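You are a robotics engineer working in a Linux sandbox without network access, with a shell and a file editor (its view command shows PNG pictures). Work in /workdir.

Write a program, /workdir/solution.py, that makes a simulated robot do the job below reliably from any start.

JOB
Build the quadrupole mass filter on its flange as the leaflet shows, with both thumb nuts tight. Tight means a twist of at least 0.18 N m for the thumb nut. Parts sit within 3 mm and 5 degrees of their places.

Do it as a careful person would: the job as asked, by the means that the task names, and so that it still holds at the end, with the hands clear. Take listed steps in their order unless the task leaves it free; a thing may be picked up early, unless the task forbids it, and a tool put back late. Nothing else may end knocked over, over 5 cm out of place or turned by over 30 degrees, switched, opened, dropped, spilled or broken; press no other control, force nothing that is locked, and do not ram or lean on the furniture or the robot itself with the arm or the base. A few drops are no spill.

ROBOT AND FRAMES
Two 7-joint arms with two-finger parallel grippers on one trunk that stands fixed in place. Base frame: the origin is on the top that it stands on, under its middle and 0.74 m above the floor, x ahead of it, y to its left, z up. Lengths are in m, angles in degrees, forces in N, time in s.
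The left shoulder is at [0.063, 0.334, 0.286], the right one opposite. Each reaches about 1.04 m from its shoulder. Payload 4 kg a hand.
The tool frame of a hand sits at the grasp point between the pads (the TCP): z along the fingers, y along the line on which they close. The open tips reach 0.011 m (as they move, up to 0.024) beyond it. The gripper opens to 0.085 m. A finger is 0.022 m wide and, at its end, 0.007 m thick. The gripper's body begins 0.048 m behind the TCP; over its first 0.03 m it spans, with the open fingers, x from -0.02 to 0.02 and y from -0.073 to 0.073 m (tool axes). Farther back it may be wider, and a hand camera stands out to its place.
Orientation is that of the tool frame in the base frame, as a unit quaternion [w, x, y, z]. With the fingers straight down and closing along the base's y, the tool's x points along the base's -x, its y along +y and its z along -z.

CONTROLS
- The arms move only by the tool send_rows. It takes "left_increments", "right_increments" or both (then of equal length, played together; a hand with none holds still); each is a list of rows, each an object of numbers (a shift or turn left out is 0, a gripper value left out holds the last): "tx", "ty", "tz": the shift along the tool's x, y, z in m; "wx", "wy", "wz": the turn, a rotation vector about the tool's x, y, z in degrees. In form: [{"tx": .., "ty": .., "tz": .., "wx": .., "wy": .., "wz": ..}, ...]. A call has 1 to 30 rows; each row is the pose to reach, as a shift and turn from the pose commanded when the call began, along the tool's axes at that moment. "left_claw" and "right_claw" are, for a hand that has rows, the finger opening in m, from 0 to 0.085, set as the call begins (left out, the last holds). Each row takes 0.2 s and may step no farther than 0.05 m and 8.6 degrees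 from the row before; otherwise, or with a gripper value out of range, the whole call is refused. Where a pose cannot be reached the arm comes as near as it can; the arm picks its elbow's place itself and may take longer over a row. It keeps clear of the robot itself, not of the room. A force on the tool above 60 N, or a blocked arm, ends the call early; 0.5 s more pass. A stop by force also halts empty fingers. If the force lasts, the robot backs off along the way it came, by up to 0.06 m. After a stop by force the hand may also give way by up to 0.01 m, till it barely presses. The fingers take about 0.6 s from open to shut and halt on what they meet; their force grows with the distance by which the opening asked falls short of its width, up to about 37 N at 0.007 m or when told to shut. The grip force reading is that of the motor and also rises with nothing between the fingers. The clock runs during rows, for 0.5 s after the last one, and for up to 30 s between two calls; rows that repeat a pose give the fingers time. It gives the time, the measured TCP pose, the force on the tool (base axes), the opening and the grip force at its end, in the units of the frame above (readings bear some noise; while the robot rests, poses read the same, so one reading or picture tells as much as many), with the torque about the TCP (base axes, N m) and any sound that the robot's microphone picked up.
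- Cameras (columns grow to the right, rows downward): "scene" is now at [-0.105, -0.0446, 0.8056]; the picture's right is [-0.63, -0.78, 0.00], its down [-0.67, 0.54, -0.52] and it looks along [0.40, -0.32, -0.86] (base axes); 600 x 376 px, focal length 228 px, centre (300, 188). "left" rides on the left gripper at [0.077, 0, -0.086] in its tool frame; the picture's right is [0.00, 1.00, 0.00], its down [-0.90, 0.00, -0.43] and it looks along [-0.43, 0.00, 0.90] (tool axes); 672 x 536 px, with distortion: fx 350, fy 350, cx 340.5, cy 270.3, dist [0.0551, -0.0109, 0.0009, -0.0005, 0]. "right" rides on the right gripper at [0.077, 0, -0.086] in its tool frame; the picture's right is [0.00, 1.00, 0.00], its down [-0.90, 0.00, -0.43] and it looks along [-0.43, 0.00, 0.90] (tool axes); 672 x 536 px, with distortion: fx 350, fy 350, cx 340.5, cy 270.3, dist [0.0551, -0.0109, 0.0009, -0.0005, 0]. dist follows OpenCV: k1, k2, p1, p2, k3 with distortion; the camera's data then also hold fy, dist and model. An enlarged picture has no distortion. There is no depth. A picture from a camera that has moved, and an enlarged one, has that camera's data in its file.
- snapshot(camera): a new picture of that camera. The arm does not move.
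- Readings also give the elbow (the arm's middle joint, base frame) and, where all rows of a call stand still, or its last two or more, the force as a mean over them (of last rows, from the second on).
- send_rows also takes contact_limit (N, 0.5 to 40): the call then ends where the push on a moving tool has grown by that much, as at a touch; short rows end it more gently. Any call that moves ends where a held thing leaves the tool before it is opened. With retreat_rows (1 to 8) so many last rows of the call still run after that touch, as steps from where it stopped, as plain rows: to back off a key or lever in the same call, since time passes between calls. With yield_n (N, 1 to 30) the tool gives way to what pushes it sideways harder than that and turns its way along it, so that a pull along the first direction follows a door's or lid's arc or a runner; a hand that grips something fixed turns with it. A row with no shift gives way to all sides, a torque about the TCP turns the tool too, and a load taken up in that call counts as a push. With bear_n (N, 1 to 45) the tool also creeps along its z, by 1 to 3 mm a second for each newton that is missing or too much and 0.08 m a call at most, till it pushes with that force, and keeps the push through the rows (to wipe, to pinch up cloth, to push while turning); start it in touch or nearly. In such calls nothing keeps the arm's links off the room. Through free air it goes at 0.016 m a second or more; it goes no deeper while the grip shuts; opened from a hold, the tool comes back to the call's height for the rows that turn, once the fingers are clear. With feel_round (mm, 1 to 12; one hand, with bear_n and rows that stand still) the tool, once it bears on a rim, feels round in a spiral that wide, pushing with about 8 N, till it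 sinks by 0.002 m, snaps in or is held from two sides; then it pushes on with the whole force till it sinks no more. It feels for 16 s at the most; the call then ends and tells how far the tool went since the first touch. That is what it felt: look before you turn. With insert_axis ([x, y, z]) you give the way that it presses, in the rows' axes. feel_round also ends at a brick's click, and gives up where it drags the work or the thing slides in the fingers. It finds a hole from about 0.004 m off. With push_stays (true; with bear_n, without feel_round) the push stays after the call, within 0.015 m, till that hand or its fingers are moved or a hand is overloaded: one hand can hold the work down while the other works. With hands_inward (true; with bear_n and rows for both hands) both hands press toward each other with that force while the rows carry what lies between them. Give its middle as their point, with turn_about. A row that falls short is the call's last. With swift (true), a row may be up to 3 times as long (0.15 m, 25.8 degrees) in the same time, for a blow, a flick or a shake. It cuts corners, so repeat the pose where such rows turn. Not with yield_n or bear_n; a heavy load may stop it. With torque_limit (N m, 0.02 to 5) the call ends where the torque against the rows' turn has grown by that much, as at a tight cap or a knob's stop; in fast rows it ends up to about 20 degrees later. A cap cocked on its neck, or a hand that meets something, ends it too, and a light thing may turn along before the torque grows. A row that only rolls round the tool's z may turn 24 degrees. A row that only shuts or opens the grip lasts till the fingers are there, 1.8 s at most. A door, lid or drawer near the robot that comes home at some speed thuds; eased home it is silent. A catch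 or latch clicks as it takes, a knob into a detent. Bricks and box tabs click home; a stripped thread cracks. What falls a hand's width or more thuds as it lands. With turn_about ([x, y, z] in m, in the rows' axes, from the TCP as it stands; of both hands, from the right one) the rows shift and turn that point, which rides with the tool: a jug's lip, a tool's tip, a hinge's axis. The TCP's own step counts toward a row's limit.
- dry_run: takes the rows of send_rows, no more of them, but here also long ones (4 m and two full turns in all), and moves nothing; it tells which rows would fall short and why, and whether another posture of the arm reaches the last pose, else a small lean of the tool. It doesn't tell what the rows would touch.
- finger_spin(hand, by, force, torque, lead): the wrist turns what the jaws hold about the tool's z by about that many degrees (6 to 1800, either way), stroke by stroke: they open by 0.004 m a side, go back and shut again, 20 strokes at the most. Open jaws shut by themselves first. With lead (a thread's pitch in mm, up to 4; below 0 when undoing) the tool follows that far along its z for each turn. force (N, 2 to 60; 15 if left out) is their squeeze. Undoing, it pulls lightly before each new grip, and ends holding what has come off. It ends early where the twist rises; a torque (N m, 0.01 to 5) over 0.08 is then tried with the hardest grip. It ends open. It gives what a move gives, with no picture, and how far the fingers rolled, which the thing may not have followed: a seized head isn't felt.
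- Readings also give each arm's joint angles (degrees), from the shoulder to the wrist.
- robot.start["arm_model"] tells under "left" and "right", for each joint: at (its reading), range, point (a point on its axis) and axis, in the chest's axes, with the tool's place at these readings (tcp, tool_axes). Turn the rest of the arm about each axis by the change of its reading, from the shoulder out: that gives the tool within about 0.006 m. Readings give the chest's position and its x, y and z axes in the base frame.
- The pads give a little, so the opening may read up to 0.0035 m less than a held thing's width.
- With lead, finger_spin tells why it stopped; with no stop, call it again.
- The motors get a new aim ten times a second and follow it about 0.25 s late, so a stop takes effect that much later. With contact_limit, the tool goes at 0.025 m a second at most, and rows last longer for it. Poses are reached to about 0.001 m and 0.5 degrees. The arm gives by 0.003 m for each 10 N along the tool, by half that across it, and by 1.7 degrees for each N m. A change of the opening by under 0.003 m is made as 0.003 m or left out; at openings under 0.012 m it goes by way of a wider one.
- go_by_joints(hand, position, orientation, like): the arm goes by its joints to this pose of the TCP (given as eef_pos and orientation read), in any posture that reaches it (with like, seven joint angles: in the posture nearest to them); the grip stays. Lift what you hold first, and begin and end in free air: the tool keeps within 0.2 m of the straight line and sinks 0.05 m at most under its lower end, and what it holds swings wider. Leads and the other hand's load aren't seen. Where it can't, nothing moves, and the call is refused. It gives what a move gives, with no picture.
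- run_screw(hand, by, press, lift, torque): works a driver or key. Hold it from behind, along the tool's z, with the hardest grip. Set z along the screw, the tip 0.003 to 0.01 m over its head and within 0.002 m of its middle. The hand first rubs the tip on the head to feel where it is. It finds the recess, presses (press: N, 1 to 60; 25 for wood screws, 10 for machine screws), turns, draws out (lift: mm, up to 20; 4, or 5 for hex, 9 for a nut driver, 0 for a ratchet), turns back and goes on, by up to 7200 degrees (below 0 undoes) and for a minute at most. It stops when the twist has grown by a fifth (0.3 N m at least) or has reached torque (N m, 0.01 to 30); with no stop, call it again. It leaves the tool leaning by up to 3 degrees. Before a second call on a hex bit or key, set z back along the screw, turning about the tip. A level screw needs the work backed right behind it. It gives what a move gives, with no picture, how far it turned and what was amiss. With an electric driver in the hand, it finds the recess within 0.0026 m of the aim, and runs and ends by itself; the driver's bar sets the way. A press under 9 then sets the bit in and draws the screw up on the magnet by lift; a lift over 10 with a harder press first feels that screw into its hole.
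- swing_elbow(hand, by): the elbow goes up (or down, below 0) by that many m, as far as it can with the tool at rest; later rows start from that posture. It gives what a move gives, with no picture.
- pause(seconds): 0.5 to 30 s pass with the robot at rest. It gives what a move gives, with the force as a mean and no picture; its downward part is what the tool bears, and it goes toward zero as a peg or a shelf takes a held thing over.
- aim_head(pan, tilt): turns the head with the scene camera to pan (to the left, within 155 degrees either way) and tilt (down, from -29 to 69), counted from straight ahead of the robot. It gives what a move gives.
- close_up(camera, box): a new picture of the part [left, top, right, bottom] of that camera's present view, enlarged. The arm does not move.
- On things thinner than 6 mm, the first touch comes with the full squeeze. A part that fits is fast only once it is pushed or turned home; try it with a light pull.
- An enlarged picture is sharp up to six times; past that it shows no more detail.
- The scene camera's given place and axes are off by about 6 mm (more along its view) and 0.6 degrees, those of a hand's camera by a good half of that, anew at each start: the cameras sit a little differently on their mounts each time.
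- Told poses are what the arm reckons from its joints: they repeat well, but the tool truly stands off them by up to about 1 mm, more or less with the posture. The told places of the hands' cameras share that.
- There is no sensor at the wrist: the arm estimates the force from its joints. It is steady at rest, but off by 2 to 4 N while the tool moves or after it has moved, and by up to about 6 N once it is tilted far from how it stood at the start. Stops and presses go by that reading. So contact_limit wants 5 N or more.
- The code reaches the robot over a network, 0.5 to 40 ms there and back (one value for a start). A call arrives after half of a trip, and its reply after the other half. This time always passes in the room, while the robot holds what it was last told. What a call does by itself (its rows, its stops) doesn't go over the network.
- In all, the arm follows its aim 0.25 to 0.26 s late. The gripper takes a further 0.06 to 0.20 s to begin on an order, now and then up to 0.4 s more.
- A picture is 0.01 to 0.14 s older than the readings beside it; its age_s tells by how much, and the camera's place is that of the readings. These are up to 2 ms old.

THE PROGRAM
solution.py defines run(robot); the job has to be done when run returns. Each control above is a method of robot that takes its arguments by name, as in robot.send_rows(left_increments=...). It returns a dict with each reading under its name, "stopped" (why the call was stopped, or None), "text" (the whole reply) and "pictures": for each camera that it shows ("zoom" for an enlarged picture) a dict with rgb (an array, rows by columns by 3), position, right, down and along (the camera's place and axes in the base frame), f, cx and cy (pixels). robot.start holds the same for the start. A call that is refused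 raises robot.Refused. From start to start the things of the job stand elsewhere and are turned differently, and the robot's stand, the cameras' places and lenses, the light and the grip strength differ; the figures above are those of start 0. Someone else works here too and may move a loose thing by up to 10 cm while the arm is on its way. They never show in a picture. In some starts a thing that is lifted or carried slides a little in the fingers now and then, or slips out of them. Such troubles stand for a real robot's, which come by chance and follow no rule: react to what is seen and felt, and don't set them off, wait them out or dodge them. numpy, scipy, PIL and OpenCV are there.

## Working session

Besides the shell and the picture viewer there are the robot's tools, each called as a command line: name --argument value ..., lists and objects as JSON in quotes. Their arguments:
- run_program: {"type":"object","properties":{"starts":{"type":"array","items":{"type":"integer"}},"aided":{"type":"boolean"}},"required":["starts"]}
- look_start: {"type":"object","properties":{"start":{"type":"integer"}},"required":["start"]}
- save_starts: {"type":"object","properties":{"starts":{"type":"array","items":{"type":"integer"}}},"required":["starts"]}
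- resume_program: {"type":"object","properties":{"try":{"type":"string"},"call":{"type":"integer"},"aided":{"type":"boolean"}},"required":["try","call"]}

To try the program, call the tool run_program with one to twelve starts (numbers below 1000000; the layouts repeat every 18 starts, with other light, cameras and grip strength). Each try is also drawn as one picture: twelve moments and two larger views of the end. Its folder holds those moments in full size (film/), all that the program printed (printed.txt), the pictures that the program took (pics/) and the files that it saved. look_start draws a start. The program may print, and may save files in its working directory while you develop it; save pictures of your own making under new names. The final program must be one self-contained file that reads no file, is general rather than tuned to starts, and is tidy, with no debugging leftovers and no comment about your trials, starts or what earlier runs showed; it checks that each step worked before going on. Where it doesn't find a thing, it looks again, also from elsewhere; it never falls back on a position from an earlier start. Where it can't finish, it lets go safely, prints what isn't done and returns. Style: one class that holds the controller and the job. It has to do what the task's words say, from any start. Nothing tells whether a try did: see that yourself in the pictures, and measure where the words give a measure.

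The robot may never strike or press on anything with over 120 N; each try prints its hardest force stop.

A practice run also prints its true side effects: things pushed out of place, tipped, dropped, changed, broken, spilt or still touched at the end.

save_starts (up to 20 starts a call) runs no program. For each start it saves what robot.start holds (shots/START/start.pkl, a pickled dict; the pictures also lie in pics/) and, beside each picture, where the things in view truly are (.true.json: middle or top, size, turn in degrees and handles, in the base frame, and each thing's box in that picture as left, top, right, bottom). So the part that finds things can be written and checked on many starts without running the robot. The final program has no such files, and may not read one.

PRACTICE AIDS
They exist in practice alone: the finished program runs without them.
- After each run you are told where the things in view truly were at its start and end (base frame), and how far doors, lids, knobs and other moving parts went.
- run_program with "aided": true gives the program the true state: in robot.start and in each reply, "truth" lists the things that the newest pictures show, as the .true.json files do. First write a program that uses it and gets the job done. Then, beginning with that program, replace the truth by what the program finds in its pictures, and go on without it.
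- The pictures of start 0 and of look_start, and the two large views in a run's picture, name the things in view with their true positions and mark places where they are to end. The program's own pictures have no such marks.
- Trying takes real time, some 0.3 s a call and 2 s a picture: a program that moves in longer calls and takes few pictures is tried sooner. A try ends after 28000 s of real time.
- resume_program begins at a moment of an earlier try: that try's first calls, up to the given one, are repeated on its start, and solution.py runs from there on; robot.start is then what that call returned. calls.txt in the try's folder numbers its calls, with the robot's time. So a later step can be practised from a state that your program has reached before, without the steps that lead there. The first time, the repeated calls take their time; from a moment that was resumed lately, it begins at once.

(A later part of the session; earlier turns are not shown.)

```bash
cd /workdir; cat dev/p0_head.py dev/p0_init.py
```

```text
"""Builds the quadrupole mass filter on its flange, as its leaflet shows.

Every thing is found by fitting a model of its edges to the pictures. Poses are 4 x 4 matrices in the
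base frame. A thing's own frame lies in the middle of its underside, z up, x along its length.
"""
from contextlib import suppress
from heapq import heappop, heappush
from itertools import count, product
from types import SimpleNamespace

import cv2
import numpy as np
from numpy.linalg import inv, norm
from scipy.linalg import block_diag
from scipy.optimize import least_squares
from scipy.spatial.transform import Rotation

MM = 0.001
UP = np.array([0.0, 0.0, 1.0])
SHOULDER = {"left": np.array([0.063, 0.334, 0.286]), "right": np.array([0.063, -0.334, 0.286])}
OTHER = {"left": "right", "right": "left"}
UPPER_ARM, FOREARM, HAND_LENGTH = 0.421, 0.314, 0.310
WHITE = 130.0  # the least grey level of the table top in a well exposed picture


def turn(axis, degrees):
    return Rotation.from_euler(axis, degrees, degrees=True).as_matrix()


def rotation(vector):
    return Rotation.from_rotvec(vector).as_matrix()


def rotation_vector(axes):
    return Rotation.from_matrix(axes).as_rotvec()


def frame(place=(0, 0, 0), axes=np.eye(3)):
    pose = np.eye(4)
    pose[:3, :3], pose[:3, 3] = axes, place
    return pose


def shifted(pose, by):
    return frame(pose[:3, 3] + by, pose[:3, :3])


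def carry(pose, points):
    return np.asarray(points) @ pose[:3, :3].T + pose[:3, 3]


def distance(a, b):
    return norm(a[:3, 3] - b[:3, 3])


def alike(a, b, within):
    """Whether two poses lie so near each other, and are turned by less than 4 degrees."""
    return distance(a, b) < within and norm(rotation_vector(a[:3, :3].T @ b[:3, :3])) < np.radians(4)


def unit(vectors):
    return vectors / np.maximum(norm(vectors, axis=-1, keepdims=True), 1e-12)


def azimuth(vector):
    return np.degrees(np.arctan2(vector[1], vector[0]))


def angle(a, b):
    return np.degrees(np.arccos(np.clip(unit(a) @ unit(b), -1, 1)))


def wrap(degrees):
    return (degrees + 180) % 360 - 180


def swing(a, b):
    """The shortest turn from one direction to another, as a rotation vector."""
    return unit(np.cross(a, b)) * np.radians(angle(a, b))


def down(yaw, lean=0):
    """Tool axes with the fingers down and the wrist leaning toward the yaw."""
    return turn("z", yaw) @ turn("y", lean) @ np.diag([-1.0, 1.0, -1.0])


def fingertip(opening):
    """How far the fingers reach beyond the TCP."""
    return np.sqrt(0.05715 ** 2 - (opening / 2 - 0.0052) ** 2) - 0.0328


# An edge model has one row for each sample, in mm: point, direction, the normals of the two faces
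# that meet there, and the radius by which the edge is rounded.
def samples(points, direction, face_a, face_b, radius=0.0):
    columns = [np.broadcast_to(np.asarray(c, float), np.shape(points)) for c in (points, direction, face_a, face_b)]
    return np.column_stack(columns + [np.full(len(points), radius)])


def circle(radius, z, x=0, y=0, up=1, outer=False, rounding=0.0):
    a = np.linspace(0, 2 * np.pi, int(np.clip(4 * radius, 14, 64)), endpoint=False)
    out = np.column_stack([np.cos(a), np.sin(a), 0 * a])
    return samples(out * radius + (x, y, z), np.cross(UP, out), up * UP, out if outer else up * UP, rounding)


def line(a, b, face_a, face_b, radius=0.0):
    a, b = np.array(a, float), np.array(b, float)
    number = int(np.clip(norm(b - a) / 2.5, 2, 28))
    return samples(a + np.outer((np.arange(number) + 0.5) / number, b - a), unit(b - a), face_a, face_b, radius)


def shaft(radius, low, high, x=0):
    return np.vstack([line((x, 0, low), (x, 0, high), 0, 0, side * radius) for side in (-1, 1)])


def block(length, width, low, high, x=0, y=0):
    rows = []
    for sign, (z, up) in product((-1, 1), ((low, -UP), (high, UP))):
        across, along = y + sign * width / 2, x + sign * length / 2
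        rows.append(line((x - length / 2, across, z), (x + length / 2, across, z), up, (0, sign, 0)))
        rows.append(line((along, y - width / 2, z), (along, y + width / 2, z), up, (sign, 0, 0)))
    return np.vstack(rows)


def plate(height, centre_face=None, rod_faces=()):
    rows = [block(92, 40, 0, height), circle(2.5, 0, up=-1)]
    rows.append(circle(2.5, height) if centre_face is None else centre_face)
    for up in (-1, 1):
        rows += [circle(3.6, height * (up > 0), x, up=up) for x in (-34, 34)]
        rows += [circle(6.35, height * (up > 0), x, y, up) for x, y in product((-8, 8), repeat=2) if up in rod_faces]
    return np.vstack(rows)


def tube(height):
    ends = [circle(r, height * (up > 0), up=up) for up in (-1, 1) for r in (4.0, 6.6)]
    rims = [circle(6.6, z, up=up, outer=True, rounding=0.4) for z, up in ((0.4, -1), (height - 0.4, 1))]
    return np.vstack(ends + rims + [shaft(7, 1, height - 1)])


BOLT_HOLES = [(52 * np.cos(a), 52 * np.sin(a)) for a in np.radians(np.arange(22.5, 360, 45))]
PANEL = [(-210, -96, 0), (210, -96, 0), (210, 57, 265), (-210, 57, 265)]
EDGES = {
    "flange": np.vstack([circle(3.15, 16, x, y) for x, y in BOLT_HOLES] + [circle(59, 16)]),
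    "studs": np.vstack([shaft(3, 30, 150, x) for x in (-34, 34)] + [circle(2, 153, x) for x in (-34, 34)]),
    "leaflet": np.vstack([line(a, b, UP, UP) for a, b in zip(PANEL, PANEL[1:] + PANEL[:1])]),
    "pole board": np.vstack([block(184, 152, 0, 8), block(160, 24, 8, 38, y=56)]),
    "lens board": np.vstack([block(224, 140, 0, 8)] + [block(6, 34, 8, 16, x) for x in (-82, -38, 38, 82)]),
    "entrance lens": plate(3),
    "white collar": plate(16, rod_faces=(1,)),
    "pink collar": plate(12, rod_faces=(-1, 1)),
    "exit lens": plate(3, np.vstack([circle(8, 7, outer=True), circle(4, 7)])),
    "sleeve": tube(64),
    "spacer": tube(15),
    "rod": np.vstack([shaft(6, 3, 97), circle(4, 0, up=-1), circle(4, 100),
                      circle(6, 2.4, up=-1, outer=True, rounding=0.01), circle(6, 97.6, outer=True, rounding=0.01)]),
    "rod outline": np.vstack([shaft(6, 3, 97)] + [circle(4, z, up=up, outer=True, rounding=0.01)
                                                  for z, up in ((0, -1), (100, 1))]),
    "nut": np.vstack([circle(12.4, 15, up=-1, outer=True), circle(12.8, 14.2, outer=True, rounding=0.01),
                      circle(12.8, 5, up=-1, outer=True), circle(3.85, 15), shaft(12.8, 5, 14),
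                      circle(3.85, 0, up=-1), circle(6.6, 0, up=-1), shaft(7, 0, 5)]),
}
FLANGE = np.vstack([EDGES["flange"], EDGES["studs"]])


# A solid is a box whose upright edges may be rounded: middle, axes, half sizes and that radius.
def solid(low, high, length=0, width=0, radius=0, x=0, y=0):
    sizes = np.array([length / 2, width / 2, (high - low) / 2, radius])
    return np.r_[x * MM, y * MM, (low + high) / 2 * MM, np.eye(3).ravel(), sizes * MM]


def placed(solids, pose):
    solids = np.reshape(solids, (-1, 16))
    axes = solids[:, 3:12].reshape(-1, 3, 3) @ pose[:3, :3].T
    return np.column_stack([carry(pose, solids[:, :3]), axes.reshape(-1, 9), solids[:, 12:]])


def box_sizes(solids):
    return solids[..., 12:15] + solids[..., 15:] * (1, 1, 0)


def corners(one):
    return one[:3] + (np.array(list(product((-1, 1), repeat=3))) * box_sizes(one)) @ one[3:12].reshape(3, 3)


def flipped(kind, pose):
    return pose @ frame(PARTS[kind].height * UP, turn("x", 180))


def middle_of(kind, pose):
    return carry(pose, PARTS[kind].height / 2 * UP)


def outline(kind, pose):
    return np.vstack([corners(one) for one in placed(SOLIDS[kind], pose)])


def gaps(poses, own, others):
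    """For each pose, how near the solids that ride on it come to each of the others; up to 30 mm."""
    moved = np.array([placed(own, pose) for pose in poses])
    apart = others[:, :3] - moved[:, :, None, :3]
    sizes = norm(box_sizes(own), axis=1)[:, None] + norm(box_sizes(others), axis=1)
    result = np.full(apart.shape[:3], 30 * MM)
    near = np.nonzero(norm(apart, axis=3) - sizes < 30 * MM)
    a, b, apart = moved[near[:2]], others[near[2]], apart[near][:, :, None]
    axes_a, axes_b = a[:, 3:12].reshape(-1, 3, 3), b[:, 3:12].reshape(-1, 3, 3)
    nearest = np.clip((axes_a @ apart)[..., 0], -box_sizes(a), box_sizes(a))
    radial = (apart[..., 0] - np.einsum("ki,kij->kj", nearest, axes_a))[:, None]
    radial = radial @ axes_b[:, :2].transpose(0, 2, 1) @ axes_b[:, :2]
    crossed = np.cross(axes_a[:, :, None], axes_b[:, None]).reshape(-1, 9, 3)
    ways = unit(np.hstack([axes_a, axes_b, crossed, radial]) + 1e-9)
    gap = np.abs(ways @ apart)[..., 0]
    for one, axes in ((a, axes_a), (b, axes_b)):
        local = np.abs(ways @ axes.transpose(0, 2, 1))
        gap -= (local @ one[:, 12:15, None])[..., 0] + norm(local[..., :2], axis=2) * one[:, 15:]
    result[near] = np.minimum(gap.max(1), 30 * MM)
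    return result.min(1)


def hand_solids(width, opening):
    """The space that a hand takes while its fingers move between two openings; the fingers come first."""
    tip, inner, outer = fingertip(width) / MM, width / 2 / MM, opening / 2 / MM
    links = ((tip - 38, tip, 22, 7.5), (tip - 55, tip - 20, 28, 20), (-80, tip - 38, 40, 32))
    fingers = [solid(low, high, length, outer + thick - inner, y=side * (outer + thick + inner) / 2)
               for (low, high, length, thick), side in product(links, (-1, 1))]
    body = [solid(-80, -48, 40, 80), solid(-350, -80, radius=46), solid(-130, -76, 82, 50, x=62)]
    knuckle = frame(np.array([0, 56 + outer / 7, -64 - outer / 2]) * MM, turn("x", 39 - 1.08 * outer))
    outer_links = [placed(solid(-7, 54, 28, 14), frame(axes=turn("z", side)) @ knuckle) for side in (0, 180)]
    return np.vstack(fingers + body + outer_links)


NOTHING = np.zeros((0, 16))
TABLE = solid(-100, 0, 4000, 4000)
SOLIDS = {
    "flange": [solid(0, 16, radius=59)] + [solid(16, high, radius=radius, x=x)
                                           for x in (-34, 34) for high, radius in ((24, 7), (153, 3))],
    "leaflet": placed(solid(0, 320, 440, 30), frame((0, -0.09, 0), turn("x", -30))),
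    "pole board": [solid(0, 8, 184, 152), solid(8, 38, 160, 24, y=56)] + [solid(8, 20, radius=3, x=x)
                                                                          for x in (-66, -22, 22, 66)],
    "lens board": [solid(0, 8, 224, 140)] + [solid(8, 16, 6, 124, x=x) for x in (-82, -38, 38, 82)],
    "entrance lens": [solid(0, 3, 92, 40)],
    "white collar": [solid(0, 16, 92, 40)],
    "pink collar": [solid(0, 12, 92, 40)],
    "exit lens": [solid(0, 3, 92, 40), solid(3, 7, radius=8)],
    "sleeve": [solid(0, 64, radius=7)],
    "spacer": [solid(0, 15, radius=7)],
    "rod": [solid(0, 100, radius=6)],
    "nut": [solid(0, 15, radius=12.8)],
}


def part(board, height, width, either_way, depths, red_green, red_blue, brightness=(0, 9)):
    """A part's measures, how deep the fingers may take it, and the ranges of its colour's log ratios."""
    return SimpleNamespace(board=board, height=height * MM, width=width * MM, depths=np.array(depths) * MM,
                           round=width < 40, long=height > 40, either_way=either_way,
                           colour=np.array([red_green, red_blue, brightness]))


PARTS = {
    "entrance lens": part("lens board", 3, 40, True, (7, 4.5, 2.3, 0), (-0.12, 0.1), (-0.35, 0.22)),
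    "white collar": part("lens board", 16, 40, False, (11, 8, 5), (-0.1, 0.09), (-0.2, 0.22), (0.85, 9)),
    "pink collar": part("lens board", 12, 40, True, (10, 7, 4.5), (0.08, 0.4), (0.03, 0.5)),
    "exit lens": part("lens board", 3, 40, False, (7, 4.5, 2.3, 0, -2), (-0.05, 0.5), (0.45, 3)),
    "sleeve": part("pole board", 64, 14, True, (14, 20, 28, 3), (-0.15, 0.09), (-0.35, 0.2)),
    "spacer": part("pole board", 15, 14, True, (11, 8), (0.02, 0.26), (0.18, 0.65)),
    "rod": part("pole board", 100, 12, True, (9, 13, 21, 32, 44, 3), (-0.05, 0.5), (0.6, 3)),
    "nut": part("pole board", 15, 25, False, (10, 7.5, 5), (-0.25, 0.2), (-0.4, 0.25), (0, 0.56)),
}


def step(kind, x, y, z, latest, entry=153):
    """Where a part sits on the flange, the height from which it may be let go, and where it first meets a guide."""
    return SimpleNamespace(kind=kind, seat=np.array([x, y, z]) * MM, latest=latest * MM, entry=entry * MM)


STEPS = [
    step("entrance lens", 0, 0, 24, 68),
    step("white collar", 0, 0, 27, 71),
    *(step("sleeve", x, 0, 43, 79) for x in (-34, 34)),
    step("pink collar", 0, 0, 107, 126),
    *(step("rod", x, y, 31, 67, entry=119) for x, y in ((-8, 8), (8, -8), (8, 8), (-8, -8))),
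    *(step("spacer", x, 0, 119, 129) for x in (-34, 34)),
    step("exit lens", 0, 0, 134, 146),
    *(step("nut", x, 0, 137, 143) for x in (-34, 34)),
]
FLANGE_VIEWS = [(90, 22, 60), (-90, 22, -60), (0, 22, 0), (180, 22, 0), (45, 22, 0), (-135, 22, 0)]
STUD_STEP = 135 * MM  # below it the studs are a little thicker
THREAD_START = 143.3 * MM  # a nut slides down to here before it has to be turned
TIGHT = 0.18  # N m
FIRM_GRIP = 30  # N


class Builder:
    """Controls the robot and does the job. A setback is raised as a RuntimeError."""

    def __init__(self, robot):
        self.robot, self.now = robot, robot.start
        self.setbacks = RuntimeError, ValueError, cv2.error, robot.Refused
        self.dice = np.random.default_rng(0)
        self.aim = {hand: self.tool(hand) for hand in SHOULDER}
        shots = robot.start["pictures"]
        self.mounts = {camera: np.eye(4) for camera in shots}
        self.gains = {camera: WHITE / float(np.clip(np.percentile(shot["rgb"], 70), 15, WHITE))
                      for camera, shot in shots.items()}
        self.lenses = {hand: self.prepared(hand, shots[hand]) for hand in SHOULDER}
        for hand, lens in self.lenses.items():
            lens.pose = inv(self.aim[hand]) @ lens.pose
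        self.parked = set()
        self.flange, self.boards, self.leaflet = np.eye(4), {}, NOTHING
        self.leads = {"lens board": [], "pole board": []}  # where the head's camera suggests each board
        self.loose, self.seated, self.held = [], [], None
        self.released = []  # where parts have left the fingers in the present step
        self.missed = []  # poses of the tool in which it has failed to take a part since it last held one
        self.astray = {}  # for kinds of part that have left their board: where one was last known to be
```

```bash
cd /workdir; cat dev/p5_job.py; cat dev/p2_motion.py
```

```text
    # ---- The job ----

    def prepare(self):
        """Finds the flange and the boards, and calibrates the hands' cameras."""
        for hand in SHOULDER:
            self.park(hand)
        self.find_leaflet()
        for pan, tilt in ((-25, 60), (-40, 55), (0, 55), (-10, 68)):
            self.robot.aim_head(pan=pan, tilt=tilt)
            pictures, middle = self.overview(), np.array([0.42, -0.15, 0])
            for board in self.leads:
                self.leads[board] = [fit.pose[:3, 3] for fit in self.spot(pictures, board, middle, 0.6, 4)[:2]]
            for fit in self.spot(pictures, "flange", middle, 0.55, 4)[:2]:
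                self.flange = fit.pose
                calibrated = (self.calibrate(hand) or self.calibrate(hand) for hand in ("right", "left"))
                if fit.support > 0.4 and all(calibrated):
                    return
            for hand in SHOULDER:
                self.park(hand)
        raise RuntimeError("the flange is not to be seen")

    def recover(self):
        """After a setback: puts down what is held, and draws the working hand clear."""
        for _ in range(3):
            with suppress(*self.setbacks):
                if self.held:
                    self.rise(self.held.hand)
                    self.set_down()
        for hand in SHOULDER:
            if hand not in self.parked and not self.held:
                with suppress(*self.setbacks):
                    self.rise(hand)

    def install(self, step):
        """Puts a part into its seat; each round begins with a look at how far that has come."""
        self.released = []
        for attempt in range(16):
            try:
                near = any(norm((place - self.flange[:3, 3])[:2]) < 0.09 for place in self.released)
                pose = self.inspect(step) if near else None
                height = None if pose is None else (inv(self.flange) @ pose)[2, 3]
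                if pose is None:
                    self.fetch(step, self.locate(step.kind, attempt))
                elif height < step.seat[2] + 1.8 * MM + 0.04 * PARTS[step.kind].height:
                    self.seated.append(step)
                    return
                elif step.kind == "nut" and height < THREAD_START + 2 * MM:
                    self.run_down(step, height)
                else:
                    self.free(step, pose)
            except self.setbacks as setback:
                print(f"Setback: {setback}.")
                self.recover()
        raise RuntimeError(f"the {step.kind} is not in its seat")

    def fetch(self, step, parts):
        """Brings one of the parts to its seat or, if that cannot be done, to where it can be taken better."""
        grasp = self.approach(parts, step, detour=5) if len(self.missed) < 2 else None
        if grasp is None:
            self.missed = []
            self.push(max(parts, key=lambda one: one.merit))
            return
        self.take(grasp)
        if not self.move(grasp.hand, shifted(self.aim[grasp.hand], 36 * MM * UP), 0.008, contact_limit=15):
            raise RuntimeError(f"the {step.kind} does not come free")
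        if grasp.direct:
            self.carry_to_flange(step)
            self.lower(step, *self.enter(step))
        else:
            self.set_down()

    def free(self, step, pose):
        """Takes hold of a part that hangs above its seat, and works it down."""
        grasp = self.approach([SimpleNamespace(kind=step.kind, pose=pose, merit=0, looks=[])], step, np.inf)
        if grasp is None:
            self.missed = []
            raise RuntimeError(f"the {step.kind} hangs where it cannot be taken")
        self.take(grasp)
        held = inv(self.flange) @ self.aim[grasp.hand] @ self.held.pose
        spin = frame(axes=turn("z", azimuth(held[:3, 0])))
        options = self.placings(grasp.hand, step, grasp.hold)
        release = min(options, key=lambda option: norm(option[1] - spin))[2]
        any(self.ease_past(step, spin, max(held[2, 3], release + 6 * MM), attempt) for attempt in range(4))
        self.lower(step, spin, release)

    def straddle(self, step, height):
        """Sets open fingers round a nut on its stud, with room to turn; gives the hand."""
        model = PARTS["nut"]
        place = carry(self.flange, np.r_[step.seat[:2], height + model.height - 10 * MM + fingertip(model.width)])
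        tools = {hand: frame(place, down(azimuth(SHOULDER[hand] - place) + 60)) for hand in SHOULDER}
        for hand in sorted(tools, key=lambda hand: self.strain(hand, tools[hand]) + (hand in self.parked)):
            if self.travel(hand, shifted(tools[hand], 25 * MM * UP), [tools[hand]], model.width + 10 * MM):
                if self.move(hand, tools[hand], 0.004, contact_limit=8):
                    return hand
                break
        raise RuntimeError("the fingers do not get round the nut")

    def run_down(self, step, height):
        """Spins a nut down its thread until it meets the lens."""
        hand = self.straddle(step, height)
        lowest = self.aim[hand][2, 3] - (height - step.seat[2]) - MM
        for _ in range(6):
            self.now = self.robot.finger_spin(hand=hand, by=720, force=15, torque=0.25, lead=1.0)
            self.aim[hand] = self.tool(hand)
            if self.now["stopped"] or self.aim[hand][2, 3] < lowest:
                break
        self.rise(hand)
        self.unwind(hand)

    def clasp(self, hand):
        """Grips a nut firmly, but not so hard that turning it would drag the flange round."""
        width = PARTS["nut"].width
        for opening in (width - 6.5 * MM, width - 7.5 * MM, width - 8.5 * MM, 0):
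            self.move(hand, self.aim[hand], opening=width + 5 * MM)  # the fingers make no small steps
            self.move(hand, self.aim[hand], opening=opening)
            self.now = self.robot.pause(seconds=0.5)
            if self.now[hand + "_gripper_force"] > FIRM_GRIP:
                return

    def wring(self, step):
        """Turns a seated nut on as far as a firm grip can, and tells whether it is tight.

        It is once the wrist feels the twist asked for and the nut stands still, so that its corners prise the
        fingers open.
        """
        hand = self.straddle(step, step.seat[2])
        self.clasp(hand)
        twists, widths, tight = [self.now[hand + "_wrist_torque"][2]], [self.now[hand + "_gripper_width"]], False
        while not tight and len(twists) < 22 and self.move(hand, self.aim[hand] @ frame(axes=turn("z", 5))):
            twists.append(self.now[hand + "_wrist_torque"][2])
            widths.append(self.now[hand + "_gripper_width"])
            tight = widths[-1] > min(widths) + 0.6 * MM and np.ptp(twists) > TIGHT
        self.move(hand, self.aim[hand], opening=PARTS["nut"].width + 10 * MM)
        self.rise(hand)
        self.unwind(hand)
        return tight

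    def tighten(self, step):
        """Makes a seated nut tight, after a look at where the flange now stands."""
        for attempt in range(5):
            try:
                self.inspect(step)
                if attempt:
                    self.run_down(step, step.seat[2] + MM)
                if self.wring(step):
                    return
            except self.setbacks as setback:
                print(f"Setback: {setback}.")
                self.recover()
        raise RuntimeError("a thumb nut is not tight")

    def build(self):
        """Does the whole job, tells how it went, and takes the hands clear."""
        try:
            self.prepare()
            self.locate("rod", 0)
            for step in STEPS:
                self.install(step)
            for step in 2 * STEPS[-2:]:  # twice round, as drawing one side down may ease the other
                self.tighten(step)
            print("The mass filter is built, and both thumb nuts are tight.")
        except self.setbacks as failure:
            missing = [step.kind for step in STEPS[len(self.seated):]] + ["tightening the nuts"]
            print(f"Not finished: {failure}. Still to do: {', '.join(missing)}.")
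            self.recover()
        for hand in SHOULDER:
            with suppress(*self.setbacks):
                self.park(hand)


def run(robot):
    Builder(robot).build()

    # ---- Moving ----

    def tool(self, hand):
        w, x, y, z = self.now[hand + "_orientation"]
        return frame(self.now[hand + "_eef_pos"], Rotation.from_quat([x, y, z, w]).as_matrix())

    def rows(self, hand, poses):
        moves = [inv(self.aim[hand]) @ pose for pose in poses]
        numbers = [np.r_[move[:3, 3], np.degrees(rotation_vector(move[:3, :3]))].tolist() for move in moves]
        return {hand + "_increments": [dict(zip(("tx", "ty", "tz", "wx", "wy", "wz"), row)) for row in numbers]}

    def play(self, hand, poses, opening=None, **options):
        """Runs through the poses and tells whether the hand got to the last."""
        if opening is not None:
            options[hand + "_claw"] = float(opening)
        for first in range(0, len(poses), 20):
            chunk = poses[first:first + 20]
            self.now = self.robot.send_rows(**self.rows(hand, chunk), **options)
            asked, reached = chunk[-1], self.tool(hand)
            error = inv(asked) @ reached
            off, askew = norm(error[:3, 3]), rotation_vector(error[:3, :3])
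            missed = bool(self.now["stopped"]) or off > 4 * MM or norm(askew) > 0.05
            drift = frame(0.4 * error[:3, 3], rotation(0.4 * askew))
            self.aim[hand] = reached if missed or off > 1.5 * MM else asked @ drift
            self.check_hold(hand)
            if missed:
                return False
        return True

    def let_go(self):
        """Opens the fingers on the held part, and gives the place where it left them."""
        held, self.held = self.held, None
        self.released.append(middle_of(held.kind, self.tool(held.hand) @ held.pose))
        self.move(held.hand, self.aim[held.hand], opening=PARTS[held.kind].width + 7 * MM)
        return self.released[-1]

    def check_hold(self, hand):
        """If the held part is gone, the fingers open at once, lest they catch on something."""
        if self.held and self.now[hand + "_gripper_width"] < PARTS[self.held.kind].width - 4.5 * MM:
            kind = self.held.kind
            self.astray[kind] = self.let_go()
            raise RuntimeError(f"the {kind} slipped out of the fingers")

    @staticmethod
    def roll(hand, pose):
        """About how far the last joint stands from its middle."""
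        upright = rotation(swing(pose[:3, 2], -UP)) @ pose[:3, :3]
        return wrap(azimuth(SHOULDER[hand] - carry(pose, -HAND_LENGTH * UP)) - azimuth(-upright[:, 0]))

    def strain(self, hand, pose):
        """A cost that grows toward the arm's limits and is infinite beyond them."""
        wrist = carry(pose, -HAND_LENGTH * UP)
        span, out = norm(wrist - SHOULDER[hand]), unit(wrist - SHOULDER[hand])
        roll = abs(self.roll(hand, pose))
        if not 0.255 < span < 0.728 or roll > 140:
            return np.inf
        along = (span ** 2 + FOREARM ** 2 - UPPER_ARM ** 2) / (2 * span)
        forearm = along * out - np.sqrt(FOREARM ** 2 - along ** 2) * unit(UP - out * out[2])
        bend = angle(forearm, pose[:3, 2])
        from_other = min(norm((carry(pose, -back * UP) - SHOULDER[OTHER[hand]])[:2]) for back in (0.05, 0.15, 0.3))
        if bend > 114 or from_other < 0.1:
            return np.inf
        excess = np.array([(span - 0.67) * 25, (0.3 - span) * 15, (bend - 100) / 15, (0.14 - from_other) * 50])
        return np.maximum(excess, 0).sum() + 0.4 * (roll / 140) ** 2

    def line(self, hand, start, goal, step):
        """Poses from one to another, rolled the way that keeps the last joint in its range."""
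        tip = swing(start[:3, 2], goal[:3, 2])
        twist = azimuth(((rotation(tip) @ start[:3, :3]).T @ goal[:3, :3])[:, 0])
        twist += 360 * round((self.roll(hand, goal) - self.roll(hand, start) - twist) / 360)
        degrees = np.degrees(norm(tip)) + abs(twist)
        number = int(max(distance(start, goal) / step, degrees / min(8, 600 * step))) + 1
        return [frame(start[:3, 3] + f * (goal[:3, 3] - start[:3, 3]),
                      rotation(f * tip) @ start[:3, :3] @ turn("z", f * twist))
                for f in np.arange(1, number + 1) / number]

    def path(self, hand, stops, step):
        legs = zip([self.aim[hand]] + stops, stops)
        return [pose for start, goal in legs if not np.allclose(start, goal)
                for pose in self.line(hand, start, goal, step) + [goal]] or stops[-1:]

    def move(self, hand, goal, step=0.02, **options):
        return self.play(hand, self.path(hand, [goal], step), **options)

    def in_reach(self, hand, stops):
        poses = self.path(hand, stops, 0.05)
        poses = poses[::-(len(poses) // 28 + 1)][::-1]
        return "every row is in reach" in self.robot.dry_run(**self.rows(hand, poses))

    def route(self, hand, goal, then=()):
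        """The stops of a way to the goal that keeps clear of all known things, or None."""
        start, opening = self.aim[hand], self.now[hand + "_gripper_width"]
        own, others = hand_solids(opening, opening), self.obstacles()
        if self.held:
            own = np.vstack([own, placed(SOLIDS[self.held.kind], self.held.pose)])
        at_ends = gaps([start, goal], own, others)

        def clear(stops):
            poses = self.path(hand, stops, 0.01)
            from_ends = np.array([[norm((pose - end)[:2, 3]) for end in (start, goal)] for pose in poses])
            wanted = np.minimum((at_ends + 0.25 * np.maximum(from_ends - 0.02, 0)[..., None]).min(1), 0.02)
            return np.all(gaps(poses, own, others) > wanted - 2 * MM)

        def via(pose, aside, level):
            away = unit((pose[:3, 3] - SHOULDER[OTHER[hand]]) * (1, 1, 0) + (0.1, 0, 0))
            return shifted(pose, aside * away + UP * max(0, level - pose[2, 3]))

        top = max(start[2, 3], goal[2, 3])
        for leave, arrive in ((0, 0), (0.1, 0), (0, 0.1)):
            for level in (0, top, top + 0.04, top + 0.09, top + 0.15):
                stops = [via(start, leave, 0), via(start, leave, level),
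                         via(goal, arrive, level), via(goal, arrive, 0), goal]
                if clear(stops):
                    if self.in_reach(hand, stops + list(then)):
                        return stops
                    break
        return None

    def travel(self, hand, goal, then=(), opening=None):
        """Goes to the goal if there is a way, and if the poses that are to follow are in reach."""
        self.park(OTHER[hand])
        stops = self.route(hand, goal, then)
        if stops is None:
            return False
        self.parked.discard(hand)
        self.play(hand, self.path(hand, stops, 0.045), opening)
        if self.now["stopped"] or not alike(self.tool(hand), goal, 10 * MM):
            raise RuntimeError(f"the {hand} arm was held up on its way")
        return True

    def unwind(self, hand):
        """Rolls the free hand back from the end of its last joint's range."""
        model = self.robot.start["arm_model"][hand]
        way = np.sign(np.dot(model["axis"][6], np.array(model["tool_axes"])[:, 2]))
        joint = way * self.now[hand + "_joint angles"][6]
        back = np.arange(8, abs(joint) - 82, 8) * -np.sign(joint)
        self.play(hand, [self.aim[hand] @ frame(axes=turn("z", degrees)) for degrees in back])

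    def park(self, hand):
        """Takes an arm up and out of the way, with its elbow up."""
        if hand in self.parked:
            return
        place = np.array([0.3, 0.2, 0.36] if hand == "left" else [0.42, -0.55, 0.36])
        goal = frame(place, down(azimuth(SHOULDER[hand] - place)))
        self.move(hand, shifted(self.aim[hand], UP * max(0, 0.26 - self.aim[hand][2, 3])), 0.045)
        self.unwind(hand)
        if min(self.now[hand + "_joint angles"][1::2]) < 0 or not self.move(hand, goal, 0.045):
            orientation = np.roll(Rotation.from_matrix(goal[:3, :3]).as_quat(), 1).tolist()
            self.now = self.robot.go_by_joints(hand=hand, position=place.tolist(), orientation=orientation,
                                               like=[0, 20, 0, 90, 0, 75, 0])
            self.aim[hand] = self.tool(hand)
        if distance(self.tool(hand), goal) > 0.05:
            raise RuntimeError(f"the {hand} arm did not get out of the way")
        self.parked.add(hand)
```

```bash
cd /workdir; cat dev/p3_look.py
```

```text
    # ---- Looking ----

    def seated_solids(self, flange):
        return np.vstack([NOTHING] + [placed(SOLIDS[s.kind], flange @ frame(s.seat)) for s in self.seated])

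    def fixtures(self):
        """The solids of the flange with its parts, and of the boards."""
        return np.vstack([placed(SOLIDS["flange"], self.flange), self.seated_solids(self.flange)]
                         + [placed(SOLIDS[name], pose) for name, pose in self.boards.items()])

    def obstacles(self, without=None):
        loose = [placed(SOLIDS[one.kind], one.pose) for one in self.loose if one is not without]
        return np.vstack([TABLE, self.leaflet, self.fixtures()] + loose)

    def look(self, hand, points, margin, hidden=NOTHING):
        """An enlarged picture from a hand's camera that shows some points, with a margin round them."""
        tool, lens, opening = self.tool(hand), self.lenses[hand], self.now[hand + "_gripper_width"]
        view = SimpleNamespace(pose=tool @ lens.pose @ self.mounts[hand], f=lens.f, centre=lens.centre)
        points, size = np.reshape(points, (-1, 3)), np.array(lens.rgb.shape[1::-1])
        at = self.project(view, points)
        reach = np.ptp(at, axis=0) / 2 + margin * lens.f / carry(inv(view.pose), points)[:, 2].mean()
        reach = size * np.clip(max(reach / size), 0.085, 0.5)
        middle = np.clip((at.min(0) + at.max(0)) / 2, reach, size - reach)
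        box = np.r_[middle - reach, middle + reach].astype(int).tolist()
        shot = self.robot.close_up(camera=hand, box=box)["pictures"]["zoom"]
        fingers = placed(hand_solids(opening, opening)[:7], tool)
        return self.prepared(hand, shot, np.vstack([fingers, hidden]))

    def watch(self, point, away, views, hands=SHOULDER, worth=None):
        """Brings a camera before a point and gives its hand, or None.

        Each view is a bearing from the arm's side, a tilt from the vertical and a roll. The best comes first,
        unless a function tells the worth of each place for the camera.
        """
        options = []
        for hand, (rank, (bearing, tilt, roll)) in product(hands, enumerate(views)):
            toward = azimuth(SHOULDER[hand] - point)
            sight = turn("z", toward + bearing) @ turn("y", tilt) @ turn("z", -bearing)
            eye, axes = point + away * sight[:, 2], sight @ down(-roll, 10)
            goal = frame(eye - axes @ self.lenses[hand].pose[:3, 3], axes)
            cost = self.strain(hand, goal) + 0.8 * (hand in self.parked) + (-worth(eye) if worth else 0.3 * rank)
            options.append((cost, hand, goal))
        for cost, hand, goal in sorted(options, key=lambda option: option[0]):
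            clear = gaps([goal], hand_solids(0, 0.06), self.obstacles()).min() > 5 * MM
            if cost < np.inf and clear and self.travel(hand, goal):
                return hand
        return None

    def head_view(self):
        return self.prepared("scene", self.robot.snapshot(camera="scene")["pictures"]["scene"])

    def overview(self):
        """Enlarged pictures of the table from the head."""
        view, pictures = self.head_view(), []
        size = np.array(view.rgb.shape[1::-1])
        for x, y in product((0.08, 0.42, 0.76), (-0.34, 0.0)):
            at = self.project(view, np.array(list(product((x - 0.18, x + 0.18), (y - 0.18, y + 0.18), [0]))))
            low, high = np.clip([at.min(0), at.max(0)], 0, size).astype(int).tolist()
            if min(np.subtract(high, low)) > 20:
                shot = self.robot.close_up(camera="scene", box=low + high)["pictures"]["zoom"]
                pictures.append(self.prepared("scene", shot))
        return pictures

    def find_leaflet(self):
        """Finds the leaflet where it stands before the robot, for the hands to keep clear of it."""
        self.robot.aim_head(pan=0, tilt=42)
        picture = self.head_view()
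        places, guesses = np.mgrid[0.3:1.0:0.008, -0.15:0.3:0.008, 0:1].reshape(3, -1, 1).transpose(1, 2, 0), []
        for yaw in range(-40, 41, 2):
            points, along = self.visible_edges(EDGES["leaflet"][::2], frame(axes=turn("z", yaw)), 10 * UP)
            ways = self.project(picture, places + points + along * MM) - self.project(picture, places + points)
            score = self.agreement(picture, places + points, self.double_angle(ways))
            guesses.append((score.max(), frame(places[score.argmax(), 0], turn("z", yaw))))
        fits = [self.fit([picture], EDGES["leaflet"], guess, (5, 5, 3), (0.4, 0.4, 1))
                for _, guess in sorted(guesses, key=lambda guess: -guess[0])[:6]]
        best = max(fits, key=lambda fit: fit.merit)
        if best.support > 0.4:
            self.leaflet = placed(SOLIDS["leaflet"], best.pose)

    def spot(self, pictures, name, middle, reach, most):
        """Fits of the flange's face or of a board, the best first."""
        level, pixel, yaws = (16, 1.5, range(0, 45, 5)) if name == "flange" else (8, 3, range(-180, 180, 3))
        fits = []
        for guess in self.search(pictures, EDGES[name], np.eye(4), middle, reach, most, level * MM, pixel * MM, yaws):
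            picture = min(pictures, key=lambda p: norm(2 * self.project(p, guess[:3, 3]) - p.rgb.shape[1::-1]))
            fits.append(self.fit([picture], EDGES[name], guess, (2, 2, 2), (0.3, 0.3, 2)))
        return sorted(fits, key=lambda fit: -fit.merit)

    def fit_flange(self, picture, guess, with_parts=False, slack=1):
        """Fits what shows of the flange and its studs and, if asked, of the parts on it."""
        groups = [FLANGE] + [EDGES[s.kind] + np.r_[s.seat / MM, np.zeros(10)] for s in self.seated if with_parts]
        level = frame(guess[:3, 3] * (1, 1, 0), turn("z", azimuth(guess[:3, 0])))
        return self.fit([picture], np.vstack(groups), level, (1.5, 1.5, 0.4 * slack), (0.07 * slack, 0.07 * slack, 1.5),
                        screens=self.seated_solids(level))

    def find_flange(self, picture, slack=1):
        """Finds the flange and the way its studs lie, anywhere in a picture."""
        fits = []
        for face in self.spot([picture], "flange", self.flange[:3, 3], 0.2, 3)[:1]:
            for degrees in range(0, 360, 45):
                fit = self.fit_flange(picture, face.pose @ frame(axes=turn("z", degrees)), True, slack)
                fit.merit -= 0.0002 * angle(fit.pose[:3, 0], self.flange[:3, 0])
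                fits.append(fit)
        best = max(fits, key=lambda fit: fit.merit, default=None)
        if best and best.support > 0.45:
            self.flange = best.pose
            return True
        return False

    def measure_flange(self, hand):
        """Renews the flange's pose; False if it has to be looked at again."""
        hidden = placed(SOLIDS[self.held.kind], self.tool(hand) @ self.held.pose) if self.held else NOTHING
        points = carry(self.flange, FLANGE[:, :3] * MM)
        fit = self.fit_flange(self.look(hand, points, 8 * MM, hidden), self.flange)
        if fit.support > 0.5:
            self.flange = fit.pose
            return True
        self.find_flange(self.look(hand, points, 0.12, hidden))
        return False

    def calibrate(self, hand):
        """Learns how a hand's camera sits on its mount, from views of the flange."""
        sightings = []
        for bearing, roll in ((180, 0), (90, 100), (0, 0), (-90, -100), (135, -50), (-135, 50)):
            middle, views = carry(self.flange, 0.02 * UP), [(bearing, tilt, roll) for tilt in (20, 12, 4, -4)]
            if len(sightings) == 4 or not self.watch(middle, 0.29, views, [hand]):
                continue
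            if not sightings and not self.find_flange(self.look(hand, middle, 0.12), slack=10):
                return False
            picture = self.look(hand, carry(self.flange, FLANGE[:, :3] * MM), 12 * MM)
            fit = self.fit_flange(picture, self.flange, slack=10)
            fit = self.fit([picture], FLANGE, fit.pose, (1.5, 1.5, 4), (0.7, 0.7, 1.5))
            if fit.support > 0.55:
                sightings.append((picture.pose, inv(picture.pose) @ fit.pose))
        if len(sightings) < 3:
            return False
        mount, flange, misfit = self.solve_mount(sightings, self.flange)
        if misfit < 10:
            self.mounts[hand], self.flange = self.mounts[hand] @ mount, flange
        return misfit < 10

    def colours(self, picture, points):
        """The colours of those points that a picture shows."""
        at = self.project(picture, points)[None].astype(np.float32)
        return cv2.remap(picture.rgb, at, None, cv2.INTER_LINEAR)[self.margins(picture, at) > 1] + 5.0

    def has_colour(self, picture, kind, pose):
        """Whether a part's colour shows at a pose. If a plate is washed out, the walls of its holes tell its hue."""
        model = PARTS[kind]
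        pose = flipped(kind, pose) if pose[2, 2] < 0 else pose
        if not model.round:
            points = np.array(list(product((-0.04, -0.022, 0.022, 0.04), (-0.013, 0.013), [model.height])))
        elif pose[2, 2] > 0.7:
            points = circle({"rod": 3, "nut": 9}.get(kind, 5.3), model.height / MM)[:, :3] * MM
        else:
            across = np.linspace(-0.2, 0.2, 4) * model.width
            points = np.array(list(product(across, across, np.linspace(0.1, 0.9, 9) * model.height)))
        colours = self.colours(picture, carry(pose, points))
        if len(colours) < 0.3 * len(points):
            return False
        face = np.median(colours, axis=0)
        if not model.round and face.min() > 220 and face[0] > 250:
            across = np.linspace(-15 * MM, 15 * MM, 24)
            middle = self.colours(picture, carry(pose, list(product(across, across, [model.height]))))
            colours = np.vstack([colours, middle])
            reddest = colours[np.argsort(colours[:, 0] - colours[:, 1])[-len(colours) // 20:]].mean(0)
            face = reddest + face.max() - reddest.max()
        colour = *np.log(face[0] / face[1:]), face.max() / picture.white
        return np.all((model.colour[:, 0] < colour) & (colour < model.colour[:, 1]))

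    def drop(self, kind, pose):
        """How far a part is above the nearest of the tops under its middle or, if it leans, under its lower end."""
        model, middle, fixtures = PARTS[kind], middle_of(kind, pose), self.fixtures()
        steep = abs(pose[2, 2])
        foot = middle - pose[:3, 2] * np.sign(pose[2, 2]) * model.height / 2 * (steep > 0.06)
        under = gaps([frame(foot * (1, 1, 0))], solid(0, 200)[None], fixtures)[0] < 0
        tops = list(fixtures[under, 2] + fixtures[under, 14]) or [0.0]
        lowest = middle[2] - (model.height * steep + model.width * norm(pose[:2, 2]) * (steep < 0.99)) / 2
        return min((lowest - top for top in tops), key=abs)

    def grounded(self, picture, kind, pose, within):
        """A part slid along the line of sight onto the top that is under it, if that is near enough."""
        drop, sight = self.drop(kind, pose), middle_of(kind, pose) - picture.pose[:3, 3]
        return shifted(pose, -sight * drop / sight[2]) if -4 * within < drop < within else pose

    def rests(self, kind, place):
        """How a part may rest near a place: its pose over the origin, and how to search for it so."""
        model = PARTS[kind]
        floors, half = [8 * MM if model.round else 14 * MM], model.width / 2
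        if kind in self.astray and norm((place - self.flange[:3, 3])[:2]) < 0.15:
            floors += [s.seat[2] + PARTS[s.kind].height for s in self.seated if not PARTS[s.kind].round][-1:]
        for floor in floors:
            pixel, yaws = (0.7 * MM, [0]) if model.round else (1.5 * MM, range(0, 180, 5))
            yield frame(floor * UP), dict(level=floor + model.height, pixel=pixel, yaws=yaws)
            if kind in self.astray and model.round:
                yaws = range(0, 180, 4) if model.either_way else range(0, 360, 8)
                yield (frame((model.height / 2, 0, floor + half), turn("y", -90)),
                       dict(level=floor + 1.5 * half, band=0.6 * half, pixel=half / 9, yaws=yaws))

    def suited(self, picture, kind, pose):
        """The picture as it best shows a part in about that pose, with the model that goes with it.

        For a part that may lie anywhere, the edges of all that is fixed are struck out.
        """
        picture = SimpleNamespace(**vars(picture), model=EDGES[kind])
        if kind in self.astray:
            things = [(FLANGE, self.flange)] + [(EDGES[name], place) for name, place in self.boards.items()]
            things += [(EDGES[s.kind], self.flange @ frame(s.seat)) for s in self.seated]
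            clear = (picture.margin > 0).astype(np.uint8)
            for edges, place in things:
                edges = self.uncovered(edges, place, picture, self.seated_solids(self.flange))
                points, along = self.visible_edges(edges, place, picture.pose[:3, 3])
                strokes = self.project(picture, np.stack([points - 3 * MM * along, points + 3 * MM * along], axis=1))
                cv2.polylines(clear, list(strokes.round().astype(np.int32)), False, 0)
            picture.margin = cv2.distanceTransform(clear, cv2.DIST_L2, 3)
        if kind == "rod" and abs(pose[2, 2]) < 0.7:
            picture = self.golden(picture)
            picture.model = EDGES["rod outline"]
        return picture

    def fit_lying(self, pictures, kind, pose):
        """The rough pose of a part on its side, which may lean on something or lie on top of it."""
        def fit(guess, shift, twist, ways):
            return self.fit(pictures, pictures[0].model, guess, (*shift, PARTS[kind].height / MM / 12),
                            (5, twist, 0.01), (ways, guess[:3, :3]), middle_of(kind, guess), self.fixtures())

        middle, way = middle_of(kind, pose), unit(pose[:3, 2] * (1, 1, 0))
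        level, sight = np.cross(way, UP), unit(pictures[0].pose[:3, 3] - middle)
        flat = frame(middle, np.column_stack([np.cross(level, way), level, way])) @ frame(-PARTS[kind].height / 2 * UP)
        flat = self.grounded(pictures[0], kind, flat, 0.05)
        fits = [fit(flat, (0.5, 1.5), 0.5, flat[:3, :3])]
        fits[0].merit += 0.06
        for tip, lift in product((-25, 0, 25), (0.006, 0.022)):
            guess = self.nudged(flat, middle_of(kind, flat), np.r_[lift * sight, np.radians(tip) * level])
            fits.append(fit(guess, (8, 2), 9, np.column_stack([sight, level, way])))
        return max(fits, key=lambda one: one.merit).pose

    def fit_part(self, pictures, kind, pose, shift, twist, unsure=False):
        """Fits what shows of a part; its distance from the first camera is the least certain.

        If its pose is unsure, it may be upside down, lie crosswise or lean, though a plate is likeliest to lie flat.
        """
        model, edges, upright, screens = PARTS[kind], pictures[0].model, abs(pose[2, 2]) > 0.7, self.fixtures()
        shifts, twists = (shift, shift, 2.5 * shift), (twist, twist, 0.01 if model.round else 4)
        fits, ways = [], [pose]
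        if unsure and not model.either_way:
            ways.append(flipped(kind, pose))
        if unsure and kind == "spacer" and not upright:
            ways.append(self.nudged(pose, middle_of(kind, pose), np.r_[0, 0, 0, np.pi / 2 * UP]))
        for way in ways:
            if unsure and not upright:
                way = self.fit_lying(pictures, kind, way)
            pivot = middle_of(kind, way) + upright * np.sign(way[2, 2]) * way[:3, 2] * model.height / 2
            sight = rotation(swing(UP, pictures[0].pose[:3, 3] - pivot))
            fits.append(self.fit(pictures, edges, way, shifts, twists, (sight, way[:3, :3]), pivot, screens))
            if model.round:
                fits[-1].pose = self.grounded(pictures[0], kind, fits[-1].pose, (5 if len(pictures) == 1 else 2) * MM)
            elif kind in self.astray:
                flat = self.nudged(way, pivot, np.r_[0, 0, 0, swing(way[:3, 2], way[2, 2] * UP)])
                flat = self.grounded(pictures[0], kind, flat, 20 * MM)
                fits.append(self.fit(pictures, edges, flat, (shift, shift, 0.3), (0.2, 0.2, 4), screens=screens))
                fits[-1].evidence *= 1.15
                for tip in (-40, 40) if unsure and max(fit.support for fit in fits) < 0.7 else ():
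                    leaning = self.nudged(flat, pivot, np.r_[12 * MM * sight[:, 2], np.radians(tip) * flat[:3, 0]])
                    fits.append(self.fit(pictures, edges, leaning, (3.5, 3.5, 6), (10, 6, 4), (sight, leaning[:3, :3]),
                                         screens=screens))
        best = max(fits, key=lambda fit: fit.evidence)
        sunk = max(0, -gaps([best.pose], np.array(SOLIDS[kind]), TABLE[None]).min())
        sight = middle_of(kind, best.pose) - pictures[0].pose[:3, 3]
        best.pose = shifted(best.pose, sight * sunk / sight[2])
        return best

    def sightings(self, picture, kind, middle, reach):
        """The fits of all that looks like a part of a kind."""
        model, astray = PARTS[kind], kind in self.astray
        for rest, how in self.rests(kind, middle):
            shown = self.suited(picture, kind, rest)
            shift, twist, least = (1.2, 1.5, 0.42 if rest[2, 2] > 0.7 else 0.36) if model.round else (2, 10, 0.55)
            guesses = [self.grounded(picture, kind, guess, 10 * MM * (astray and model.round))
                       for guess in self.search([shown], shown.model, rest, middle, reach, 200 if astray else 40, **how)
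                       if self.has_colour(picture, kind, guess) and abs(self.drop(kind, guess)) < 40 * MM]
            for guess in guesses[:self.left(kind) + (6 if astray else 3)]:
                fit = self.fit_part([shown], kind, guess, shift, twist, astray)
                if fit.support > least and self.has_colour(picture, kind, fit.pose):
                    yield SimpleNamespace(kind=kind, first_look=picture, looks=[], **vars(fit))

    def find_parts(self, picture, kinds, middle, reach):
        """The parts of these kinds that show in a picture; where two fits overlap, the better founded one."""
        found = [one for kind in kinds for one in self.sightings(picture, kind, middle, reach)]
        kept, taken = [], np.vstack([TABLE, placed(SOLIDS["flange"][0], self.flange), self.seated_solids(self.flange)])
        for one in sorted(found, key=lambda one: -one.evidence):
            free = gaps([one.pose], np.array(SOLIDS[one.kind]), taken).min() > -8 * MM
            if free and sum(other.kind == one.kind for other in kept) < self.left(one.kind) and not any(
                    self.overlays(picture, one, other) for other in kept):
                kept.append(one)
                taken = np.vstack([taken, placed(SOLIDS[one.kind], one.pose)])
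        return kept

    def overlays(self, picture, one, other):
        """Whether a part's highest face shows just where another part does."""
        eye, top = picture.pose[:3, 3], max((pose[:3, 3] for pose in (one.pose, flipped(one.kind, one.pose))),
                                            key=lambda point: point[2])
        return not self.in_sight(top[None] + 0.2 * unit(top - eye), eye, placed(SOLIDS[other.kind], other.pose))[0]

    def left(self, kind):
        """How many parts of a kind are still to be put in."""
        return sum(s.kind == kind for s in STEPS[len(self.seated):])

    def known(self, kind):
        return [one for one in self.loose if one.kind == kind]

    def forget(self, one):
        """Strikes a loose part from what is known, along with any earlier sighting of it."""
        middle = middle_of(one.kind, one.pose)
        self.loose = [other for other in self.loose
                      if other.kind != one.kind or norm(middle_of(other.kind, other.pose) - middle) > 10 * MM]

    def survey(self, place, kinds, attempt):
        """Looks at a place from above, and renews what is known of the boards and parts there.

        A part that no longer shows is kept in mind until all of its kind have been seen elsewhere.
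        """
        place, roll = np.r_[place[:2], 0.03], (0, 60, -60, 110, -110)[attempt % 5]
        hand = self.watch(place, 0.33, [(0, tilt, roll) for tilt in (5, -8, 18, 30, -20)])
        if hand is None:
            return
        picture = self.look(hand, place, 0.135, self.leaflet)
        for name in {PARTS[kind].board for kind in kinds}:
            for fit in self.spot([picture], name, place, 0.25, 3)[:1]:
                if fit.support > 0.5:
                    self.boards[name] = fit.pose
        found = self.find_parts(picture, [kind for kind in kinds if self.left(kind)], place, 0.18)
        for one in found:
            self.forget(one)
        unseen, self.loose = self.loose, self.loose + found
        for one in unseen:
            sure = len(self.known(one.kind)) - len(self.doubtful(one.kind))
            if norm((one.pose[:3, 3] - place)[:2]) < 0.15 and sure > self.left(one.kind):
                self.forget(one)

    def doubtful(self, kind):
        """Those parts of a kind that has gone astray that one look from above does not place for sure."""
        def plain(one):
            upright = one.pose[2, 2] > (0.9 if PARTS[kind].round else 0.999)
            return upright and PARTS[kind].either_way and abs(self.drop(kind, one.pose)) < 1.5 * MM

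        return [one for one in self.known(kind) if kind in self.astray and not one.looks and not plain(one)]

    def examine(self, one):
        """Looks at a part from a second side; it is forgotten unless both looks show it."""
        kind, middle, screens = one.kind, middle_of(one.kind, one.pose), self.obstacles(one)[1:]
        points, first = carry(one.pose, EDGES[kind][::4, :3] * MM), unit(one.first_look.pose[:3, 3] - middle)
        length = one.pose[:3, 2] * PARTS[kind].round * norm(one.pose[:2, 2])

        def worth(eye):
            apart = unit(eye - middle) - first
            return 12 * self.in_sight(points, eye, screens).mean() * min(norm(apart - length * (apart @ length)), 0.4)

        hand = self.watch(middle, 0.25, [(bearing, 25, 0) for bearing in range(0, 360, 30)], worth=worth)
        self.forget(one)
        if hand:
            pictures = one.first_look, self.look(hand, outline(kind, one.pose), 25 * MM)
            looks = [self.suited(picture, kind, one.pose) for picture in pictures]
            fit = self.fit_part(looks, kind, one.pose, 2, 8, unsure=True)
            one = SimpleNamespace(kind=kind, looks=looks, **vars(fit))
            if one.support > 0.44:
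                self.forget(one)
                self.loose.append(one)

    def locate(self, kind, attempt):
        """Finds the loose parts of a kind: where one was lost, on their board, or anywhere on the table.

        With each second attempt it looks at one more place before it settles for what it has seen.
        Parts that have fallen over are given alone, since they may be in the way of the others.
        """
        board = PARTS[kind].board
        kinds = [other for other in PARTS if PARTS[other].board == board]
        places = [self.astray[kind]] if kind in self.astray else []
        places += [self.boards[board][:3, 3]] if board in self.boards else self.leads[board]
        raster = np.array([(x, y, 0) for x, y in product(np.arange(0.06, 0.9, 0.16), (-0.32, -0.15, 0.02))
                           if np.hypot(x, y) > 0.1])
        places += sorted(raster, key=lambda place: norm(place - (places or [self.flange[:3, 3]])[0]))
        for number, place in enumerate(places):
            if number == 1:
                self.astray.setdefault(kind, places[0])
            self.survey(place, kinds, attempt)
            for middle in [middle_of(kind, one.pose) for one in self.doubtful(kind)[:1]]:
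                if norm((middle - place)[:2]) > 0.07:
                    self.survey(middle, kinds, attempt)
            for one in self.doubtful(kind)[::-1]:
                self.examine(one)
            known = self.known(kind)[-self.left(kind):]
            if known and number >= attempt // 2:
                known = [one for one in known if one.pose[2, 2] < 0.9] or known
                if number:
                    self.astray[kind] = max(known, key=lambda one: one.merit).pose[:3, 3]
                return known
        raise RuntimeError(f"no {kind} is to be seen")

    def check_grip(self, hand):
        """Sees how the held part lies between the fingers, and renews what is known of it."""
        kind, tool, screens = self.held.kind, self.tool(hand), self.seated_solids(self.flange)
        pose, pivot = tool @ self.held.pose, carry(tool, (fingertip(PARTS[kind].width) - 5 * MM) * UP)

        def fit(guess, slide, swivel):
            return self.fit([picture], EDGES[kind], guess, (slide, 0.3 + slide / 15, slide),
                            (min(swivel, 1.5), swivel, min(swivel, 1.5)), (tool[:3, :3], tool[:3, :3]), pivot, screens)

        picture = self.look(hand, outline(kind, pose), 10 * MM)
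        best, far = fit(pose, 0.6, 0.5), fit(pose, 3, 5)
        if far.merit > best.merit + 0.02:
            best = max(far, fit(far.pose, 1, 0.8), key=lambda fit: fit.merit)
        if best.support < 0.55:
            picture = self.look(hand, outline(kind, pose), 35 * MM)
            guesses = [self.nudged(pose, pivot, np.r_[0, 0, 0, np.radians(degrees) * tool[:3, 1]])
                       for degrees in range(-40, 41, 8)]
            far = max((fit(fit(guess, 6, 4).pose, 1, 0.8) for guess in guesses), key=lambda fit: fit.merit)
            if far.support > best.support + 0.12:
                best = far
        if best.support < 0.35:
            raise RuntimeError(f"the {kind} cannot be made out between the fingers")
        self.held.pose = inv(tool) @ best.pose

    def inspect(self, step):
        """The pose of a part on its stud or in its hole, at whatever height; None if it is not there."""
        twist = 0.3 if PARTS[step.kind].round else 1.0
        upper = EDGES[step.kind][EDGES[step.kind][:, 2] > PARTS[step.kind].height / MM - 20]
        for attempt in range(3):
            hand = self.watch(carry(self.flange, 0.09 * UP), 0.23, FLANGE_VIEWS[2 * attempt:])
            if not (hand and self.measure_flange(hand)):
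                continue
            poses = [self.flange @ frame(np.r_[step.seat[:2], height])
                     for height in np.arange(step.seat[2], step.entry + 3 * MM, 3 * MM)]
            picture = self.look(hand, [outline(step.kind, pose) for pose in (poses[0], poses[-1])], 5 * MM)
            fits = []
            for pose in poses:
                fits.append(self.fit([picture], upper, pose, (0.8, 0.8, 1.2), (twist, twist, twist / 2),
                                     screens=self.seated_solids(self.flange)))
                if fits[-1].support > 0.7:
                    break
            best = max(fits, key=lambda fit: fit.merit)
            if best.support > (0.38 if self.has_colour(picture, step.kind, best.pose) else 0.55):
                return best.pose
        return None
```

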